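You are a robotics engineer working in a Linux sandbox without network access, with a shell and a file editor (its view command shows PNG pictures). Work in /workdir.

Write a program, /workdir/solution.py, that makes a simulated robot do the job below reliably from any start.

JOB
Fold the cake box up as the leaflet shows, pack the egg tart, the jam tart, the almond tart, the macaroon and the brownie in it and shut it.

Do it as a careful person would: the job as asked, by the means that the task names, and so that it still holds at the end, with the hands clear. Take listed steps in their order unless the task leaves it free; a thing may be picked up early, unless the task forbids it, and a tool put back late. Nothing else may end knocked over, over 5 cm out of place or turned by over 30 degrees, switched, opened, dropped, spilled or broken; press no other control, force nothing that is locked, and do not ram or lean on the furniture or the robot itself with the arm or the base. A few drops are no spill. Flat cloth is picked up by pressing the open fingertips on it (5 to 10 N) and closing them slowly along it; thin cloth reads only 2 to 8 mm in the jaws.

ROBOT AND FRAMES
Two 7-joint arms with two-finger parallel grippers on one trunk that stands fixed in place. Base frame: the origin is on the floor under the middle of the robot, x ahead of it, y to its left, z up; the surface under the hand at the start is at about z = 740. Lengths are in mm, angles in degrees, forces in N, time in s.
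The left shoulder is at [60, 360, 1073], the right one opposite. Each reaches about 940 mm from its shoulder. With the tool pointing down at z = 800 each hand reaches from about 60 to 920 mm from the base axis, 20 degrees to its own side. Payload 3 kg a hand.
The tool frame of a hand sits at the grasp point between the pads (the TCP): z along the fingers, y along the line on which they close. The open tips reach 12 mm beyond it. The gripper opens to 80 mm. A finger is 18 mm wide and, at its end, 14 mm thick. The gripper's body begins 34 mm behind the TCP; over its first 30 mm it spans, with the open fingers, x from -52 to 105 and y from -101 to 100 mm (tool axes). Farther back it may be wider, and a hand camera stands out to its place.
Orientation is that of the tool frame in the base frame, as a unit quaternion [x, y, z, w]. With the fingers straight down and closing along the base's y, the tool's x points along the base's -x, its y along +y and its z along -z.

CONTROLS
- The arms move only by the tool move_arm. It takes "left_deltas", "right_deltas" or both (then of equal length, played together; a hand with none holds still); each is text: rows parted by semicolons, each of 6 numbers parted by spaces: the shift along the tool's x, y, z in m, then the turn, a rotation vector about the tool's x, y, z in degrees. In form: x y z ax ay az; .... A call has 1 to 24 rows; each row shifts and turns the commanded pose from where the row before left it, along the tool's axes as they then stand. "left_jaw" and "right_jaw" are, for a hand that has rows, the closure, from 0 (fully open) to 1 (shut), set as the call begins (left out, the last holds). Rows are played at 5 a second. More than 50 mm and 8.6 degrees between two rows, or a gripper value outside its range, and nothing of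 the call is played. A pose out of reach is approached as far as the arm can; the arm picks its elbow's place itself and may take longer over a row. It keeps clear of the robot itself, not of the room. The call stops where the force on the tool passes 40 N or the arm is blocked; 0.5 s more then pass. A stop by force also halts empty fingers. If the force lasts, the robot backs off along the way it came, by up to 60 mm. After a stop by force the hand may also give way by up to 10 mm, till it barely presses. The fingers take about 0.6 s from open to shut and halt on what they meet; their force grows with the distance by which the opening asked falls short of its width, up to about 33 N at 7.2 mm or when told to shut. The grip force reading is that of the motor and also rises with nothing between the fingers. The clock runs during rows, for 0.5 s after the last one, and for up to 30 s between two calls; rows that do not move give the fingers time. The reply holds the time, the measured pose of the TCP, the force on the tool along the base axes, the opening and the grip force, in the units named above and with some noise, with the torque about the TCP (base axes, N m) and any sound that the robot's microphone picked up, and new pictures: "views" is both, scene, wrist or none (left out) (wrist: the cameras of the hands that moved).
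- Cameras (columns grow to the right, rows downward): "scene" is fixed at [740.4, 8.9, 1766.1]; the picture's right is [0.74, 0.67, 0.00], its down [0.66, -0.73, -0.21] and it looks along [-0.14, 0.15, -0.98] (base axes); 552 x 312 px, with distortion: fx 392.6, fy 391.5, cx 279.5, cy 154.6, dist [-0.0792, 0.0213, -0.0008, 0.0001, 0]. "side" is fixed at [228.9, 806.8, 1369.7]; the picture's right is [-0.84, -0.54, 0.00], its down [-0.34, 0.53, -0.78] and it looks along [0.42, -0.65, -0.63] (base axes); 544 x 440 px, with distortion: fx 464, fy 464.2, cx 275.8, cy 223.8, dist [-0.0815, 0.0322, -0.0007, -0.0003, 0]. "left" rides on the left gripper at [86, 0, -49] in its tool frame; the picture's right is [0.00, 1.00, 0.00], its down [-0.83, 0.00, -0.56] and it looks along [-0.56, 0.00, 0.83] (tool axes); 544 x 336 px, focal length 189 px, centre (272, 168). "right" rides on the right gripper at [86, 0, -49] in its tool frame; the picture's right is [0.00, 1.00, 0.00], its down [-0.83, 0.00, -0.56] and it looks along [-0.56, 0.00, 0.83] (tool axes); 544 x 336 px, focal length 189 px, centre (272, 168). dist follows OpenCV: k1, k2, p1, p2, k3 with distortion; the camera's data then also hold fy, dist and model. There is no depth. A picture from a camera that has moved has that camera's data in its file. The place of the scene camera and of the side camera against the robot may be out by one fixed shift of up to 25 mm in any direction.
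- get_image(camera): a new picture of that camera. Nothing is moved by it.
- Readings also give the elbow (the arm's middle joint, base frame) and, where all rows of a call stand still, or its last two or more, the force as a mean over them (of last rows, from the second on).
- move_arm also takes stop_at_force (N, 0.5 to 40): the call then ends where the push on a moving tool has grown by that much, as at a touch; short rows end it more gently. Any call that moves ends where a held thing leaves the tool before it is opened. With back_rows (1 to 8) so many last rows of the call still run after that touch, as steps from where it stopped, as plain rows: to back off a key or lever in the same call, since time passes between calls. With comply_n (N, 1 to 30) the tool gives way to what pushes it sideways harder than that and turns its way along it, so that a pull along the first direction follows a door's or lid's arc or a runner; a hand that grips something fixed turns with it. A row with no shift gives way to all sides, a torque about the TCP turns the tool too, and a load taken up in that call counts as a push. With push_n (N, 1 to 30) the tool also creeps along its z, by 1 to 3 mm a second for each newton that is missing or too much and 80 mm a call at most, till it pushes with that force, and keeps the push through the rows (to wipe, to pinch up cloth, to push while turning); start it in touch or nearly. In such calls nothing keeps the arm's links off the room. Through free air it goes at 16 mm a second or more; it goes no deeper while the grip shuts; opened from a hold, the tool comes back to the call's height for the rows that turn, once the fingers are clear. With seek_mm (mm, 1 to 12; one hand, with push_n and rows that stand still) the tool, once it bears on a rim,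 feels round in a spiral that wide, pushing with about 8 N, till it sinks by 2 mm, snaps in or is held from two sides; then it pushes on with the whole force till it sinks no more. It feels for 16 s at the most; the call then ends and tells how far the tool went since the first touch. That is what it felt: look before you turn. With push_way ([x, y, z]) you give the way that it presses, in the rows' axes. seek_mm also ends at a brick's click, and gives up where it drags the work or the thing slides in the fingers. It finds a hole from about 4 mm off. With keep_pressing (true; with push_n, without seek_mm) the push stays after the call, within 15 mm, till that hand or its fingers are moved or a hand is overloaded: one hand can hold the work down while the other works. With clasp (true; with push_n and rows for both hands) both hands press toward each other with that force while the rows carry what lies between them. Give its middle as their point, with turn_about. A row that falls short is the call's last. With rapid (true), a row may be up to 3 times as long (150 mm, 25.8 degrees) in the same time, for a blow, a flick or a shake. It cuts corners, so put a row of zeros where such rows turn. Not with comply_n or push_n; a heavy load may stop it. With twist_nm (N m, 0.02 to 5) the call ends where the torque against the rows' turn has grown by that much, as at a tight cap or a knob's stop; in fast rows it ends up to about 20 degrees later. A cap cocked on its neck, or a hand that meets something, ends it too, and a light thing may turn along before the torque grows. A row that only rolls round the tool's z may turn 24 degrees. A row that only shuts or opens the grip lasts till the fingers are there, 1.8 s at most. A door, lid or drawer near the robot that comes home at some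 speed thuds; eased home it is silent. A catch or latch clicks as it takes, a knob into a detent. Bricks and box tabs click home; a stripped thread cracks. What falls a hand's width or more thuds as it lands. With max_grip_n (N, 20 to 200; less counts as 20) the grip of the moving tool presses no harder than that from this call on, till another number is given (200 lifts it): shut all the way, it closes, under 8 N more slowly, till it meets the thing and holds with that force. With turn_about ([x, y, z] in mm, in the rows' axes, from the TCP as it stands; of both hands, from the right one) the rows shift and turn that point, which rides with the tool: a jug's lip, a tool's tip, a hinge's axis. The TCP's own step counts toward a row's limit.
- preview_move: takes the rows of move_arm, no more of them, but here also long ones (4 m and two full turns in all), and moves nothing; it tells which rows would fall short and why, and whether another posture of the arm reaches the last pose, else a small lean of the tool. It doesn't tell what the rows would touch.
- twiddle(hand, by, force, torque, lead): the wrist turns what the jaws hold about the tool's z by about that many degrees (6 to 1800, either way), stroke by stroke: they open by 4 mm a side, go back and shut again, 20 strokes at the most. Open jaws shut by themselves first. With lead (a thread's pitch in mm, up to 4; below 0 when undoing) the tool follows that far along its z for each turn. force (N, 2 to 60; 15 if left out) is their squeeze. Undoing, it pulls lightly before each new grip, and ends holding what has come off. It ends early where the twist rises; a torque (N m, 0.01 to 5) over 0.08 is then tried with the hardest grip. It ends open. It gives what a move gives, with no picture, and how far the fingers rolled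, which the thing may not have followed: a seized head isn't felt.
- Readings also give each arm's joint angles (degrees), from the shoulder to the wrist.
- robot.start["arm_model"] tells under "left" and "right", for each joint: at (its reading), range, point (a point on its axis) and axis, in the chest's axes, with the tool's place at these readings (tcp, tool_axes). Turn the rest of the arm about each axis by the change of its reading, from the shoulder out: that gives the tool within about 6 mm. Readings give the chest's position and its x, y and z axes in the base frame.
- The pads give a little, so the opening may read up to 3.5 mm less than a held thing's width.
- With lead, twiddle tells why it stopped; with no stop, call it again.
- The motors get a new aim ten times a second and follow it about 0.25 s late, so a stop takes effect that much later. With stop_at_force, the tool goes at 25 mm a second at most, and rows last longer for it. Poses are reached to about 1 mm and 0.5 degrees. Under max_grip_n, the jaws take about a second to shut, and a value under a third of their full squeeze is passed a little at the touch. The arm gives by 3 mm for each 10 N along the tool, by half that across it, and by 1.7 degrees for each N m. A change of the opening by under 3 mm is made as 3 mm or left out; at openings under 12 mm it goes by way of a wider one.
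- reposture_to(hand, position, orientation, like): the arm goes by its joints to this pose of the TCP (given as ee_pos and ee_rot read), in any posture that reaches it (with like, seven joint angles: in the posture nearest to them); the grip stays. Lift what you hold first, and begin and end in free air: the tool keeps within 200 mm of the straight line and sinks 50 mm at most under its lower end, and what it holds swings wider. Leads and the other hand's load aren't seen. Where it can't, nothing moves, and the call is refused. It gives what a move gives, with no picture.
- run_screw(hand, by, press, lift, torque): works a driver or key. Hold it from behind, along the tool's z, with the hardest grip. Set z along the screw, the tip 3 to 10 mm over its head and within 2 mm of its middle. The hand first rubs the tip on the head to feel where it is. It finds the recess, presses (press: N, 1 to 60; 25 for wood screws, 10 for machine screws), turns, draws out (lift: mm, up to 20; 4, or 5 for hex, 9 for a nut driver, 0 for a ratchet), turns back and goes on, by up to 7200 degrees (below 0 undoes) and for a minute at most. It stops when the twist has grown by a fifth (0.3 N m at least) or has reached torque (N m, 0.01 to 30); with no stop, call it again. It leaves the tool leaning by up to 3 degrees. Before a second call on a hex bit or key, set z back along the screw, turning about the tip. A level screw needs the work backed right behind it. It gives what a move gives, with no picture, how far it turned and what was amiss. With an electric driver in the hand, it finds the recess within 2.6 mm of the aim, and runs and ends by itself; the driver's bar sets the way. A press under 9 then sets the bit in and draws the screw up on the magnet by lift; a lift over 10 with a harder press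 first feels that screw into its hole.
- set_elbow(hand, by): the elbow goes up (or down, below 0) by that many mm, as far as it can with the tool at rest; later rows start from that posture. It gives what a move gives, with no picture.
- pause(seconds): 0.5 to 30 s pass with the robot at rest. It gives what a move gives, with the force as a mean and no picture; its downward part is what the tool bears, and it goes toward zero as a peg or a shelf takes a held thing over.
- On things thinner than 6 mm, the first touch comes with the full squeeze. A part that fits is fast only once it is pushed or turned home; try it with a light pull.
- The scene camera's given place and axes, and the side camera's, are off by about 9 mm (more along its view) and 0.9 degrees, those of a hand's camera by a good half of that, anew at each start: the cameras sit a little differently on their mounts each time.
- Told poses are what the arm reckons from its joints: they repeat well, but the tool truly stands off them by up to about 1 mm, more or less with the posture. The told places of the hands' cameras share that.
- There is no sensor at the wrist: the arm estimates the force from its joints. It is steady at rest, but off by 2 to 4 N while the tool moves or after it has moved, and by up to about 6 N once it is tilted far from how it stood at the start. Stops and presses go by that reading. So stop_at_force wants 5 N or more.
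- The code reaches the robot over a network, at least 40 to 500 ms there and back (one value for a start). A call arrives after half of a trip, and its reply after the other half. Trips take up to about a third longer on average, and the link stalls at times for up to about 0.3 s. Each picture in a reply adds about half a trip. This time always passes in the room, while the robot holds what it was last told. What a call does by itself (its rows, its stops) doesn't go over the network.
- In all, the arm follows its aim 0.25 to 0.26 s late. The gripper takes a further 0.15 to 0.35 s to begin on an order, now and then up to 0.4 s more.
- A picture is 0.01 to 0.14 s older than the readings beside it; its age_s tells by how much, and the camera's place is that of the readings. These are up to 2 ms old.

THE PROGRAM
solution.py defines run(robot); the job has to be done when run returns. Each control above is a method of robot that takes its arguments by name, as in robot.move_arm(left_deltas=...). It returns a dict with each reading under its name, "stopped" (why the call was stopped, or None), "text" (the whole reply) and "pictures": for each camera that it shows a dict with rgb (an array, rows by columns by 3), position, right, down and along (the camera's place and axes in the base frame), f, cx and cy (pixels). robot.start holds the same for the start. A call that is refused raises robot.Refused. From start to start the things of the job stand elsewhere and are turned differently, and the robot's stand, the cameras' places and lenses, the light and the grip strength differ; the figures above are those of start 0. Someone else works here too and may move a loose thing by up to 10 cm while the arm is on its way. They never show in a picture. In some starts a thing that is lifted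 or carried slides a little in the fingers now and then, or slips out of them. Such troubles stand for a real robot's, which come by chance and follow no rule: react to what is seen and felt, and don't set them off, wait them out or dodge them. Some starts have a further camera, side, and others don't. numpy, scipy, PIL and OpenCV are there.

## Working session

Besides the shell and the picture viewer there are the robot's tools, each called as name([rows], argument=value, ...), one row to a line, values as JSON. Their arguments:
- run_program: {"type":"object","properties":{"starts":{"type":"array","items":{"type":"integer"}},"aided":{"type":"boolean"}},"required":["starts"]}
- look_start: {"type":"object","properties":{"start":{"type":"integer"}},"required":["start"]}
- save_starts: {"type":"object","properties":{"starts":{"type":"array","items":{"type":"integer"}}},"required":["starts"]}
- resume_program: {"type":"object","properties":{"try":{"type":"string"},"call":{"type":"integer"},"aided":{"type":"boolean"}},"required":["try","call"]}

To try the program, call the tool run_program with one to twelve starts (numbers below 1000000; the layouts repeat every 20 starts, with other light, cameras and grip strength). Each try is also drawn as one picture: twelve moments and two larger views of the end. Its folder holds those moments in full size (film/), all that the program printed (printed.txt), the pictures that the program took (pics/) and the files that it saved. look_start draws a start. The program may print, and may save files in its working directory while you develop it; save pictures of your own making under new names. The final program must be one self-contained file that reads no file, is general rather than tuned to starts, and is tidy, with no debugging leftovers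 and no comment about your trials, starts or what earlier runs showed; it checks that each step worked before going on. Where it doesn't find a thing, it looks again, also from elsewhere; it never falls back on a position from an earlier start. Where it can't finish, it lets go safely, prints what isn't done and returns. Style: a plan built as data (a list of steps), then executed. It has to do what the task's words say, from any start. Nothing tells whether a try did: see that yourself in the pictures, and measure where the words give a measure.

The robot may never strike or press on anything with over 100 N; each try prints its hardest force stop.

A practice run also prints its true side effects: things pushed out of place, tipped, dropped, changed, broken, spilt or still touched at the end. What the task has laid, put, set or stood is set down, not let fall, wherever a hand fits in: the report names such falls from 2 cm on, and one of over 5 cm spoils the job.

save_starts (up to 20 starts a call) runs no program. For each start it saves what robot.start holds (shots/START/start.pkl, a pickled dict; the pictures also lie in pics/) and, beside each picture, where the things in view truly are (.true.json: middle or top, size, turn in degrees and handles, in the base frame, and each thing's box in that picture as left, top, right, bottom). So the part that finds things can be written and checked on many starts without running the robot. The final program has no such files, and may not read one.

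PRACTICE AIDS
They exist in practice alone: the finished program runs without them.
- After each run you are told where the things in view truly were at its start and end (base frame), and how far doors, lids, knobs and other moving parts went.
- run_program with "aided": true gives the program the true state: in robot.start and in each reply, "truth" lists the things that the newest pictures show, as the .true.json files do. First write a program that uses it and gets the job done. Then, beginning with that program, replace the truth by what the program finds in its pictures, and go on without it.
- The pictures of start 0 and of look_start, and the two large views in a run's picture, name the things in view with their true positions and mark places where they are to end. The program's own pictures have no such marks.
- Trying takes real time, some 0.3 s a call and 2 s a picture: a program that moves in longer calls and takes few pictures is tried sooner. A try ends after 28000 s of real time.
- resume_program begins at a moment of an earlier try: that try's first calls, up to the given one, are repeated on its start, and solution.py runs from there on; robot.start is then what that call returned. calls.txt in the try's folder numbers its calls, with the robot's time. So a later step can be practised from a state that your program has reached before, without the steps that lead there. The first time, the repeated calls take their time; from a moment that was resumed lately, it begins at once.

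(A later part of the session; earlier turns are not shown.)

```bash
cd /workdir && cat src/a_head.py src/b_model.py
```

```text
"""Fold the cake box, pack the five pastries in it and shut it.

Lengths are in mm, angles in degrees, forces in N. The box frame lies on the table under the
middle of the base: x across the box (the left side is at -x), y toward the lid, z up.
"""
from collections import namedtuple
from contextlib import suppress
from itertools import product

import cv2
import numpy as np
from scipy.spatial.transform import Rotation

X, Y, Z = np.eye(3)
TABLE = 740.0
Pose = namedtuple("Pose", "p R")


class Trouble(Exception):
    """A step did not work."""


# ---------------------------------------------------------------- geometry

def sin(angle):
    return np.sin(np.radians(angle))


def cos(angle):
    return np.cos(np.radians(angle))


def vec(*values):
    return np.array(values, float)


def unit(v):
    return v / np.maximum(np.linalg.norm(v, axis=-1, keepdims=True), 1e-9)


def heading(angle):
    return vec(cos(angle), sin(angle), 0)


def turn(axis, angle):
    return cv2.Rodrigues(np.radians(angle) * unit(axis))[0]


def wrap(angle, period=360):
    return (angle + period / 2) % period - period / 2


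# ---------------------------------------------------------------- the box as hinged panels

HALF_CARD = 1.5


def mirrored(outline):
    flipped = [(-x, y) for x, y in outline]
    return flipped[1::-1] + flipped[:1:-1]


SIDE = [(86.5, 88.2), (86.5, -88.2), (134.5, -88.2), (134.5, 88.2)]
FRONT_EAR = [(132.5, -88.2), (90, -88.2), (90, -147.8), (122.5, -147.8), (132.5, -128)]
BACK_EAR = [(90, 88.2), (132.5, 88.2), (132.5, 123.5), (122.5, 143.4), (90, 143.4)]
WING = [(82.1, 306), (82.1, 146), (90, 147.5), (99.3, 154), (106.3, 162), (114.6, 175),
        (122.1, 190.5), (122.1, 290)]

# name: (parent, convex outline on the flat blank, counter-clockwise, beginning with the hinge)
PANELS = {
    "base": (None, [(-86.5, -91.6), (86.5, -91.6), (86.5, 91.7), (-86.5, 91.7)]),
    "left side": ("base", mirrored(SIDE)),
    "right side": ("base", SIDE),
    "left front ear": ("left side", mirrored(FRONT_EAR)),
    "right front ear": ("right side", FRONT_EAR),
    "left back ear": ("left side", mirrored(BACK_EAR)),
    "right back ear": ("right side", BACK_EAR),
    "front wall": ("base", [(88, -91.6), (-88, -91.6), (-88, -139.5), (88, -139.5)]),
    "wall top": ("front wall", [(84, -139.5), (-84, -139.5), (-84, -146.3), (84, -146.3)]),
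    "inner wall": ("wall top", [(83.6, -146.3), (-83.6, -146.3), (-80.8, -192.3), (80.8, -192.3)]),
    "back wall": ("base", [(-86.2, 91.7), (86.2, 91.7), (86.2, 139.7), (-86.2, 139.7)]),
    "lid": ("back wall", [(-82.1, 139.7), (82.1, 139.7), (82.1, 312), (-82.1, 312)]),
    "left lid wing": ("lid", mirrored(WING)),
    "right lid wing": ("lid", WING),
    "lid flap": ("lid", [(-77.7, 312), (77.7, 312), (65.9, 352.1), (-65.9, 352.1)]),
}
HINGES = list(PANELS)[1:]


class Panel:
    """A panel's outline as half-planes and as a row of sample points."""

    def __init__(self, name):
        self.parent, outline = PANELS[name]
        corners = np.c_[np.array(outline, float), np.zeros(len(outline))]
        sides = np.roll(corners, -1, axis=0) - corners
        self.pivot, self.axis = corners[0], unit(sides[0])
        self.normals = unit(np.cross(sides, Z))
        self.offsets = np.sum(self.normals * corners, axis=1)
        counts = (np.linalg.norm(sides, axis=1) // 5).astype(int)
        index = np.repeat(np.arange(len(corners)), counts)
        share = np.concatenate([(np.arange(n) + 1) / (n + 1) for n in counts])
        self.points = corners[index] + share[:, None] * sides[index]
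        self.outward = self.normals[index]
        self.cut = np.full(len(index), self.parent is not None) & (index > 0)
        for parent, other in PANELS.values():
            if parent == name:
                a, b = vec(*other[0], 0), vec(*other[1], 0)
                self.cut &= np.linalg.norm(np.cross(self.points - a, unit(b - a)), axis=1) > 0.5


MODEL = {name: Panel(name) for name in PANELS}


def frame_of(state):
    return Pose(vec(state["x"], state["y"], state["z"]), turn(Z, state["yaw"]))


def panel_frames(state):
    """For each panel, the pose that takes points of the flat blank to the base frame."""
    frame = frame_of(state)
    frames = {"base": Pose(frame.p + HALF_CARD * Z, frame.R)}
    for name in HINGES:
        panel = MODEL[name]
        p, R = frames[panel.parent]
        fold = turn(panel.axis, state[name])
        frames[name] = Pose(p + R @ (panel.pivot - fold @ panel.pivot), R @ fold)
    return frames


def first_card(frames, eye, points, skip):
    """How far the sight line to each point runs before it meets card; the point lies at 1."""
    nearest = np.full(len(points), np.inf)
    for name, (p, R) in frames.items():
        if name != skip:
            start, way = (eye - p) @ R, (points - eye) @ R
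            reach = -start[2] / np.where(np.abs(way[:, 2]) < 1e-9, 1e-9, way[:, 2])
            spot = start + reach[:, None] * way
            inside = np.all(spot @ MODEL[name].normals.T < MODEL[name].offsets + 1, axis=1)
            nearest = np.where(inside & (reach > 0), np.minimum(nearest, reach), nearest)
    return nearest


# ---------------------------------------------------------------- pictures

MOUNT = {hand: [f"{hand} camera {i}" for i in range(6)] for hand in ("left", "right")}


def lookup(image, pixels):
    flat = pixels.reshape(-1, 2).astype(np.float32)
    padded = np.resize(flat, (len(flat) // 1000 + 1, 1000, 2))
    values = cv2.remap(image, padded, None, cv2.INTER_LINEAR, borderMode=cv2.BORDER_REPLICATE)
    values = values.reshape(-1, *image.shape[2:])[:len(flat)]
    return values.reshape(pixels.shape[:-1] + image.shape[2:])


class View:
    """A hand camera's picture. The state holds the correction of the camera's mount."""

    def __init__(self, hand, picture, tool, opening):
        self.hand, self.tool, self.opening = hand, tool, opening
        self.rgb = np.asarray(picture["rgb"], np.float32)
        self.pale = self.rgb @ np.float32([0, 0.25, 0.75]) + 12
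        self.golden = np.maximum(self.rgb @ np.float32([0.7, 0.5, -0.9]), 0) + 25
        self.dark = 4000 / (self.rgb @ np.float32([0.6, 0.4, 0]) + 12)
        self.told = Pose(vec(*picture["position"]),
                         np.array([picture[k] for k in ("right", "down", "along")], float).T)
        self.focal, self.centre = picture["f"], vec(picture["cx"], picture["cy"]) - 0.5

    def camera(self, state):
        mount = vec(*(state[key] for key in MOUNT[self.hand]))
        return Pose(self.told.p + self.told.R @ mount[:3],
                    self.told.R @ cv2.Rodrigues(np.radians(mount[3:]))[0])

    def project(self, state, points):
        p, R = self.camera(state)
        local = (points - p) @ R
        return local[..., :2] / np.maximum(local[..., 2:], 1) * self.focal + self.centre

    def shows(self, state, points):
        """Which points fall into the picture and are not behind the hand's own fingers."""
        u, v = np.moveaxis(self.project(state, points), -1, 0)
        rows, columns = self.pale.shape
        seen = (u > 5) & (u < columns - 6) & (v > 5) & (v < rows - 24)
        eye = (self.camera(state).p - self.tool.p) @ self.tool.R
        way = (points - self.tool.p) @ self.tool.R - eye
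        for level in (-11, 11):
            reach = (level - eye[0]) / np.minimum(way[..., 0], -1e-6)
            aside = np.abs(eye[1] + reach * way[..., 1]) - self.opening / 2
            depth = eye[2] + reach * way[..., 2]
            seen &= ~((reach < 1) & (depth < 17) & (aside > -5) & (aside < 32))
        return seen


# A shape is a function of a state and a view. It gives the points at which an image of that view
# should fall along the normals; locate tells where these points lie for another state.
Edges = namedtuple("Edges", "image locate pixels normals")


def edges_in(state, view, image, locate, along, across):
    points = locate(state)
    pixels = view.project(state, points)
    normals = unit(view.project(state, points + along) - pixels)[:, ::-1] * (1, -1)
    side = np.sum(normals * (view.project(state, points + across) - pixels), axis=1)
    return Edges(image, locate, pixels, normals * np.sign(side)[:, None])


def card(names, outline_only=False):
    """The shape of these panels: their outline against the table, and their brown cut edges."""
    def shape(state, view):
        frames, eye = panel_frames(state), view.camera(state).p
        flats, alongs, acrosses = {}, [], []
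        for name in names:
            panel, (p, R) = MODEL[name], frames[name]
            face = np.repeat([1.0, -1.0], len(panel.points))[:, None]
            flat = np.tile(panel.points, (2, 1)) + face * HALF_CARD * Z
            points, outward = p + flat @ R.T, np.tile(panel.outward, (2, 1)) @ R.T
            along, sight = np.cross(R[:, 2], outward), unit(points - eye)
            facing = -np.sum(sight * face * R[:, 2], axis=1)
            cut_in_view = np.tile(panel.cut, 2) & (np.sum(sight * outward, axis=1) < -0.35)
            across = unit(np.cross(along, sight))
            darker = np.where(cut_in_view[:, None], -face * R[:, 2], outward)
            across *= np.sign(np.sum(across * darker, axis=1))[:, None]
            probes = np.concatenate([points + k * across for k in (0, 2.5, 5, -3)])
            here, near, far, behind = first_card(frames, eye, probes, name).reshape(4, -1)
            keep = (facing > 0.12) & np.isinf(near) & np.isinf(far)
            if not outline_only:
                keep |= cut_in_view & ((facing > 0.08) | np.isfinite(behind))
            keep &= (here > 0.985) & view.shows(state, points)
            flats[name] = flat[keep]
            alongs.append(along[keep])
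            acrosses.append(across[keep])

        def locate(trial):
            moved = panel_frames(trial)
            return np.vstack([moved[name].p + flats[name] @ moved[name].R.T for name in names])
        return edges_in(state, view, view.pale, locate, np.vstack(alongs), np.vstack(acrosses))
    return shape


def rigid_edges(state, view, image, points, outward):
    """The level edges of a rigid thing, given in its own frame."""
    p, R = frame_of(state)
    keep = view.shows(state, p + points @ R.T)

    def locate(trial):
        return frame_of(trial).p + points[keep] @ frame_of(trial).R.T
    across = outward[keep] @ R.T
    return edges_in(state, view, image, locate, np.cross(Z, across), across)


def find_steps(edges, span):
    """Along each normal: the offset of the likeliest fall in the image, and its relative size."""
    offsets = np.arange(-span - 1.5, span + 1.51, 0.5)
    spots = edges.pixels[:, None] + offsets[None, :, None] * edges.normals[:, None]
    tangent = (edges.normals[:, ::-1] * (1, -1))[:, None]
    profile = sum(lookup(edges.image, spots + k * tangent) for k in np.linspace(-3.5, 3.5, 6))
    fall, level = profile[:, :-4] - profile[:, 4:], profile[:, :-4] + profile[:, 4:]
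    offsets = offsets[2:-2]
    peak = (fall[:, 1:-1] >= fall[:, :-2]) & (fall[:, 1:-1] > fall[:, 2:])
    merit = (2 * fall / level)[:, 1:-1] * peak
    best = 1 + np.argmax(merit * np.exp(-0.5 * (offsets[1:-1] / span) ** 2), axis=1)
    rows = np.arange(len(spots))
    a, b, c = (fall[rows, best + k] for k in (-1, 0, 1))
    shift = np.clip(0.5 * (a - c) / np.minimum(a - 2 * b + c, -1e-6), -0.5, 0.5)
    return offsets[best] + 0.5 * shift, merit[rows, best - 1]


def search_place(state, view, shape, span, yaw_span):
    """Shift and turn the thing in the state to where its edges best match the picture."""
    edges = shape(state, view)
    slope = np.dstack(np.gradient(cv2.GaussianBlur(np.log(edges.image), (0, 0), 3))[::-1])
    centre, best = frame_of(state).p, (-np.inf, 0, 0, 0)
    stride = 1 + len(edges.pixels) // 160
    points, normals = edges.locate(state)[::stride] - centre, edges.normals[::stride]
    grid = np.arange(-span, span + 1, 6.0)
    shifts = np.stack(np.meshgrid(grid, grid, [0.0]), axis=-1).reshape(-1, 1, 3)
    for yaw in np.arange(-yaw_span, yaw_span + 1, 2.5):
        moved = centre + points @ turn(Z, yaw).T + shifts
        turned = normals @ turn(Z, yaw)[:2, :2]
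        fall = -np.sum(lookup(slope, view.project(state, moved)) * turned, axis=-1)
        merit = np.sum(np.clip(fall, -0.012, 0.035) * view.shows(state, moved), axis=1)
        best = max(best, (merit.max(), *shifts[merit.argmax(), 0, :2], yaw))
    for key, change in zip(("x", "y", "yaw"), best[1:]):
        state[key] += change


def search_values(state, views, shape, ranges, span=1.5):
    """Set these entries of the state to the values at which the shape best matches."""
    def merit(values):
        trial, total = {**state, **dict(zip(ranges, values))}, 0
        for view in views:
            offset, size = find_steps(shape(trial, view), span)
            total += np.sum(np.minimum(size, 0.4) * np.exp(-(offset / span) ** 2) - 0.08)
        return total
    state.update(zip(ranges, max(product(*ranges.values()), key=merit)))


def fit(state, views, shape, free, spans=(8, 4, 2, 2)):
    """Refine the free entries of the state (name: expected error) on the shape's edges."""
    keys, spread = list(free), vec(*free.values())
    prior = vec(*(state[key] for key in keys))
    for span in spans:
        edges = [shape(state, view) for view in views]
        offset, size = np.hstack([find_steps(each, span) for each in edges])

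        def misses(values):
            trial = {**state, **dict(zip(keys, values))}
            return np.hstack([np.sum((view.project(trial, e.locate(trial)) - e.pixels) * e.normals, 1)
                              for view, e in zip(views, edges)]) - offset

        values = vec(*(state[key] for key in keys))
        miss, trust = misses(values), np.clip((size - 0.04) / 0.12, 0, 1)
        jacobian = np.array([misses(values + d) - miss for d in 0.01 * np.eye(len(keys))]).T / 0.01
        step = np.zeros(len(keys))
        for scale in span * vec(1, 0.6, 0.4, 0.3, 0.25, 0.25):
            weight = trust / (1 + ((miss + jacobian @ step) / scale) ** 2) ** 2
            step = -np.linalg.solve(jacobian.T * weight @ jacobian + np.diag(spread ** -2),
                                    jacobian.T * weight @ miss + (values - prior) / spread ** 2)
        state.update(zip(keys, values + step))


def agreement(state, views, shape, least=20):
    """The share of the shape's expected edge points that the pictures show."""
    offset, size = np.hstack([find_steps(shape(state, view), 2) for view in views])
    return np.sum((np.abs(offset) < 1.3) & (size > 0.06)) / max(len(size), least)
```

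```bash
cd /workdir && cat src/c_scene.py src/d_arms.py src/e_poses.py
```

```text
# ---------------------------------------------------------------- the table's edge and the pastries

def table_edge(state, view):
    along = np.arange(-300.0, 301, 8)[:, None] * Y
    return rigid_edges(state, view, view.golden, along, np.tile(-X, (len(along), 1)))


def find_table_edge(state, views):
    """The base x of the table's near edge."""
    edge = {**state, "yaw": 0.0}
    ranges = {"x": np.arange(250, state["x"] - 60, 5.0), "yaw": (-4, -2, 0, 2, 4)}
    search_values(edge, views, table_edge, ranges, span=5)
    fit(edge, views, table_edge, {"x": 10, "yaw": 2})
    if agreement(edge, views, table_edge) < 0.6:
        raise Trouble("the table's edge is not to be seen")
    return edge["x"]


# A tint is log(red / green) and log(red / blue); a pastry has one at its middle and one around it.
# The slot is its place in the box, with the heading of the hand's camera that leaves the fingers room.
Pastry = namedtuple("Pastry", "width height grip tints slot")
PASTRIES = {
    "egg tart": Pastry(55, 21, 49.5, ((0.27, 1.25), (0.3, 1.3)), (-43, 5, 160)),
    "jam tart": Pastry(55, 21, 49.5, ((1.2, 1.25), (1.15, 1.25)), (40, 14, 203)),
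    "almond tart": Pastry(55, 21, 49.5, ((0.14, 0.45), (0.42, 1.15)), (-6, 53, 278)),
    "macaroon": Pastry(45, 18, 43, ((0.17, 0.62), (0.18, 0.65)), (-28, -49, 248)),
    "brownie": Pastry(42, 22, 39.5, ((0.3, 0.45), (0.3, 0.45)), (32, -44, 240)),
}
BOARD = TABLE + 10
CIRCLE = np.array([heading(angle) for angle in range(0, 360, 10)])


def outline(name):
    """The shape of a pastry whose foot is in the state: its rim, or the brownie's silhouette."""
    width, height = PASTRIES[name][:2]

    def rim(state, view):
        return rigid_edges(state, view, view.golden, width / 2 * CIRCLE + height * Z, CIRCLE)

    def block(state, view):
        p, R = frame_of(state)
        outward = np.repeat(CIRCLE[::9], 9, axis=0)
        along = np.tile(np.linspace(-15, 15, 9), 4)[:, None] * np.cross(Z, outward)
        far_side = outward @ R.T @ (view.camera(state).p - p) < width / 2
        points = (width / 2 - 1) * outward + along + np.outer(np.where(far_side, height - 1, 1), Z)
        return rigid_edges(state, view, view.dark, points, outward)
    return block if name == "brownie" else rim


def ring(state, view, image, centres, radius):
    return lookup(image, view.project(state, centres[:, None] + radius * CIRCLE[::2]))


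def colour_match(state, view, name, feet):
    """How well the colours above each foot point suit the pastry, from 0 to 1."""
    width, height, _, tints, _ = PASTRIES[name]
    logs, tops = np.log(view.rgb + 10), feet + height * Z
    match = np.ones(len(feet))
    for share, tint in zip((0.15, 0.35), tints):
        miss = ring(state, view, logs[..., :1] - logs[..., 1:], tops, share * width) - tint
        miss /= 0.12 + 0.25 * tint[0], 0.2 + 0.2 * tint[1]
        match *= np.sqrt(np.mean(np.exp(-0.5 * np.sum(miss ** 2, axis=-1)), axis=1))
    if name == "brownie":
        darkness = np.median(ring(state, view, view.dark, tops, 0.25 * width), axis=1)
        match *= np.clip(np.log(darkness / np.median(view.dark)) / 0.3 - 0.7, 0, 1)
    return match


def likeness(state, view, name, feet):
    """The colour match, weighed by how well a thing of that size stands out all round."""
    width, height = PASTRIES[name][:2]
    image, inner, outer, level = ((view.dark, 0.4, 0.9, height / 2) if name == "brownie"
                                  else (view.golden, 0.45, 0.6, height))
    inside, outside = (ring(state, view, image, feet + level * Z, share * width)
                       for share in (inner, outer))
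    contrast = np.clip(np.percentile(np.log(inside / outside), 25, axis=1) / 0.2, 0, 1)
    return contrast * colour_match(state, view, name, feet)


def find_pastry(state, view, name, around, span, least=0.25):
    """The pastry as a state, if the view shows it within span of the point around, else None."""
    grid = np.arange(-span, span + 1, 3.0)
    feet = around + np.stack(np.meshgrid(grid, grid, [0.0]), axis=-1).reshape(-1, 3)
    feet = feet[view.shows(state, feet + 20 * Z)]
    merit, shape, found = likeness(state, view, name, feet), outline(name), []
    while len(found) < 4 and np.max(merit, initial=0) > 0.25:
        foot = feet[merit.argmax()]
        pastry = {**state, "x": foot[0], "y": foot[1], "z": foot[2], "yaw": 0.0}
        if name == "brownie":
            near = np.arange(-9, 10, 4.5)
            search_values(pastry, [view], shape, {"x": foot[0] + near, "y": foot[1] + near,
                                                  "yaw": np.arange(0, 90, 11.25)}, span=4)
        fit(pastry, [view], shape, {"x": 8, "y": 8, "z": 1, "yaw": 10}, (6, 4, 3, 2))
        suits = likeness(state, view, name, frame_of(pastry).p[None])[0]
        found.append((suits * agreement(pastry, [view], shape) ** 2, pastry))
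        merit[np.linalg.norm(feet - foot, axis=1) < 25] = 0
    score, pastry = max(found, key=lambda entry: entry[0], default=(0, None))
    return pastry if score > least else None


# ---------------------------------------------------------------- the arms

TIP, FINGER, PAD = 12.2, 14.0, 17.8  # tips beyond the TCP, a finger's thickness, a pad's height
SIDE_OF = {"left": 1, "right": -1}
SHOULDER = {hand: vec(60, 360 * side, TABLE) for hand, side in SIDE_OF.items()}


def attitude(camera, toward=X, lean=0):
    """The tool pointing down with its camera to one side, the wrist leaning toward another."""
    z = -(sin(lean) * toward + cos(lean) * Z)
    x = unit(camera - z * (camera @ z))
    return np.stack([x, np.cross(z, x), z], axis=1)


def tips_at(point, R):
    return Pose(point - TIP * R[:, 2], R)


def shifted(pose, by):
    return Pose(pose.p + by, pose.R)


def drawn_back(pose, distance):
    return shifted(pose, -distance * pose.R[:, 2])


def swung(pose, pivot, axis, angle):
    R = turn(axis, angle)
    return Pose(pivot + R @ (pose.p - pivot), R @ pose.R)


def swing_and_twist(hand, R):
    """The tool's lean as a rotation vector, and its turn within the range that the wrist has."""
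    swing = unit(np.cross(-Z, R[:, 2])) * np.degrees(np.arccos(np.clip(-R[2, 2], -1, 1)))
    x = Rotation.from_rotvec(-swing, degrees=True).apply(R[:, 0])
    middle = -45 * SIDE_OF[hand]
    return np.r_[swing, middle + wrap(np.degrees(np.arctan2(-x[1], -x[0])) - middle)]


def between(hand, start, end, step, swivel):
    """Evenly spaced poses from start to end, at most step mm and swivel degrees apart."""
    a, b = swing_and_twist(hand, start.R), swing_and_twist(hand, end.R)
    count = max(np.linalg.norm(end.p - start.p) / step, np.linalg.norm(b - a) / swivel, 1)
    poses = []
    for share in np.linspace(0, 1, int(np.ceil(count - 1e-6)) + 1)[1:]:
        angles = a + share * (b - a)
        R = Rotation.from_rotvec(angles[:3], degrees=True).as_matrix() @ turn(Z, angles[3])
        poses.append(Pose(start.p + share * (end.p - start.p), R @ attitude(-X)))
    return poses


def row(start, end):
    rotation = Rotation.from_matrix(start.R.T @ end.R).as_rotvec(degrees=True)
    return " ".join(f"{v:.6f}" for v in (*(start.R.T @ (end.p - start.p) / 1000), *rotation))


class Arms:
    """Moves the hands through poses in the base frame and keeps track of what they were told."""

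    def __init__(self, robot):
        self.robot, self.reply = robot, robot.start
        self.aim = {hand: self.measured(hand) for hand in SIDE_OF}

    def measured(self, hand):
        return Pose(vec(*self.reply[f"{hand}_ee_pos"]),
                    Rotation.from_quat(self.reply[f"{hand}_ee_rot"]).as_matrix())

    def opening(self, hand):
        return self.reply[f"{hand}_opening"]

    def push(self, hand):
        return self.reply[f"{hand}_contact_force"][2]

    def view(self, hand):
        self.reply = self.robot.get_image(camera=hand)
        return View(hand, self.reply["pictures"][hand], self.measured(hand), self.opening(hand))

    def move(self, hand, poses, opening=None, step=35, swivel=7):
        jaw = {} if opening is None else {f"{hand}_jaw": float(np.clip(1 - opening / 80, 0, 1))}
        interruptions = 0
        while poses:
            poses = [pose for start, end in zip([self.aim[hand], *poses], poses)
                     for pose in between(hand, start, end, step, swivel)]
            played, poses = poses[:24], poses[24:]
            rows = "; ".join(map(row, [self.aim[hand], *played], played))
            self.reply = self.robot.move_arm(**{f"{hand}_deltas": rows}, **jaw)
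            stopped, short = self.reply["stopped"], "out of reach" in self.reply["text"]
            self.aim[hand] = self.measured(hand) if stopped or short else played[-1]
            if stopped and "held thing" in stopped and interruptions < 4:
                # Soft food sets this stop off too; a picture later tells whether it is still held.
                here, interruptions = self.aim[hand], interruptions + 1
                gaps = [np.linalg.norm(p - here.p) + 100 * np.linalg.norm(R - here.R) for p, R in played]
                poses = played[int(np.argmin(gaps)):] + poses
            elif stopped or short:
                raise Trouble(f"the {hand} arm stopped: {stopped or 'out of reach'}")


# ---------------------------------------------------------------- hand poses in the box frame

# A flap is folded with the hand as a fork: the inner finger stands on the parent panel and pins it,
# the outer one hooks under the flap and drives it over as the jaws close and the wrist leans in.
# Card springs back by about two fifths, so each crease is bent past where it is to rest.
Fold = namedtuple("Fold", "hinge inward length camera stand leans")
SIDE_LEANS = ((20, -2), (30, -2), (45, 6), (58, 12), (70, 16), (80, 20), (90, 23), (100, 26),
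              (110, 28), (130, 26), (150, 21), (160, 15))
WIDE_LEANS = ((30, -2), (45, 2), (60, 7), (75, 13), (90, 19), (105, 23), (115, 24), (130, 24),
              (150, 20), (160, 14.7), (170, 7.8), (178, 1.8))
FOLDS = {
    "left side": Fold(vec(-86.5, 0, 0), X, 48, Y, 41, SIDE_LEANS),
    "right side": Fold(vec(86.5, 55, 0), -X, 48, Y, 41, SIDE_LEANS),
    "left lid wing": Fold(vec(-82.1, 240, 0), X, 40, -Y, 50, WIDE_LEANS),
    "right lid wing": Fold(vec(82.1, 240, 0), -X, 40, -Y, 50, WIDE_LEANS),
    "lid flap": Fold(vec(20, 312, 0), -Y, 40, -X, 50, WIDE_LEANS),
}
FRONT_HINGE, BACK_HINGE = vec(0, -91.6, HALF_CARD), vec(0, 91.7, HALF_CARD)
WALL, PINCH_HEIGHT, CLEAR_HEIGHT = 48.0, 41.0, 115.0


def fork_setting(fold, angle):
    """The lean and the opening at which the outer finger holds the flap at this angle."""
    lean = np.interp(angle, *zip(*fold.leans))
    heel, slope = FINGER * (lean > 0), angle - lean
    stand = fold.stand + heel
    rise = PAD * (slope < 90) + stand * sin(lean) + HALF_CARD * (cos(lean) + cos(slope))
    contact = min(fold.length, rise / sin(slope))
    return lean, stand * cos(lean) + contact * cos(slope) + HALF_CARD * (sin(slope) - sin(lean)) - heel


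def fork(fold, lean, opening):
    """The inner finger standing on the parent panel."""
    heel = FINGER * (lean > 0)
    across = cos(lean) * fold.inward - sin(lean) * Z
    foot = fold.hinge + (fold.stand + heel) * fold.inward + 2 * HALF_CARD * Z
    return tips_at(foot - (opening / 2 + heel) * across, attitude(fold.camera, fold.inward, lean))


def hook(fold, corner, lean):
    """The open hand with the upper corner of its outer pad at this point."""
    R = attitude(fold.camera, fold.inward, lean)
    return tips_at(corner + 40 * (cos(lean) * fold.inward - sin(lean) * Z) + PAD * R[:, 2], R)


def at_ear(side, end, angle, gap=0):
    """Shut fingers on the outer face of an ear that stands at this angle."""
    along = vec(-side * sin(angle), end * cos(angle), 0)
    outward = vec(side * cos(angle), end * sin(angle), 0)
    offset = HALF_CARD + gap + np.abs(outward) @ (16, 9, 0)
    R = attitude(end * Y, end * Y, np.interp(angle, (0, 150), (10, 25)))
    return tips_at(vec(86.5 * side, 88.2 * end, 30) + 36 * along + offset * outward, R)


def under_panel(end, pivot, elevation, reach, lean):
    """Shut fingers, leaning out, on the outer face of a panel at the front (-1) or back (1)."""
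    R = attitude(-end * Y, end * Y, lean)
    along = vec(0, end * cos(elevation), sin(elevation))
    outward = vec(0, end * sin(elevation), -cos(elevation))
    return tips_at(pivot + reach * along + (HALF_CARD + 9 * abs(outward @ R[:, 0])) * outward, R)


def lid_hinge(wall):
    return BACK_HINGE + WALL * vec(0, cos(wall), sin(wall))


def lid_sweep(x, keys):
    """Poses on the lid's outer face; a key is the back wall's angle, the lid's elevation,
    the distance from the lid's hinge and the hand's lean."""
    def pose(wall, elevation, reach, lean):
        return under_panel(1, lid_hinge(wall) + x * X, elevation, reach, lean)
    poses = [pose(*keys[0])]
    for a, b in zip(keys, keys[1:]):
        count = 2 + int(np.linalg.norm(pose(*a).p - pose(*b).p) / 12)
        poses += [pose(*key) for key in np.linspace(a, b, count + 1)[1:]]
    return poses


def inside_lid(point, wall, elevation):
    """Where the middle of a fingertip is that rests on this point of the lid's inner face."""
    along, inward = vec(0, cos(elevation), sin(elevation)), vec(0, -sin(elevation), cos(elevation))
    return (lid_hinge(wall) + point[0] * X + (point[1] - BACK_HINGE[1] - WALL) * along
            + (HALF_CARD + 9 * sin(elevation)) * inward)


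def astride_front(inner_y, z, opening):
    """The jaws astride the front wall, with the inner pad's lower edge at this place."""
    return tips_at(vec(0, inner_y - opening / 2, z), attitude(X))


def on_inner_wall(wall, elevation):
    """The y and z of the inner pad as it bears on the inner wall's outer face."""
    def along(angle):
        return vec(0, -cos(angle), sin(angle))
    point = (FRONT_HINGE + WALL * along(wall) + 6.8 * along((wall + elevation) / 2 + 17)
             + 38 * along(elevation) + HALF_CARD * along(elevation - 90))
    return point[1] - FINGER * np.clip((180 - elevation) / 40, 0, 1), point[2]
```

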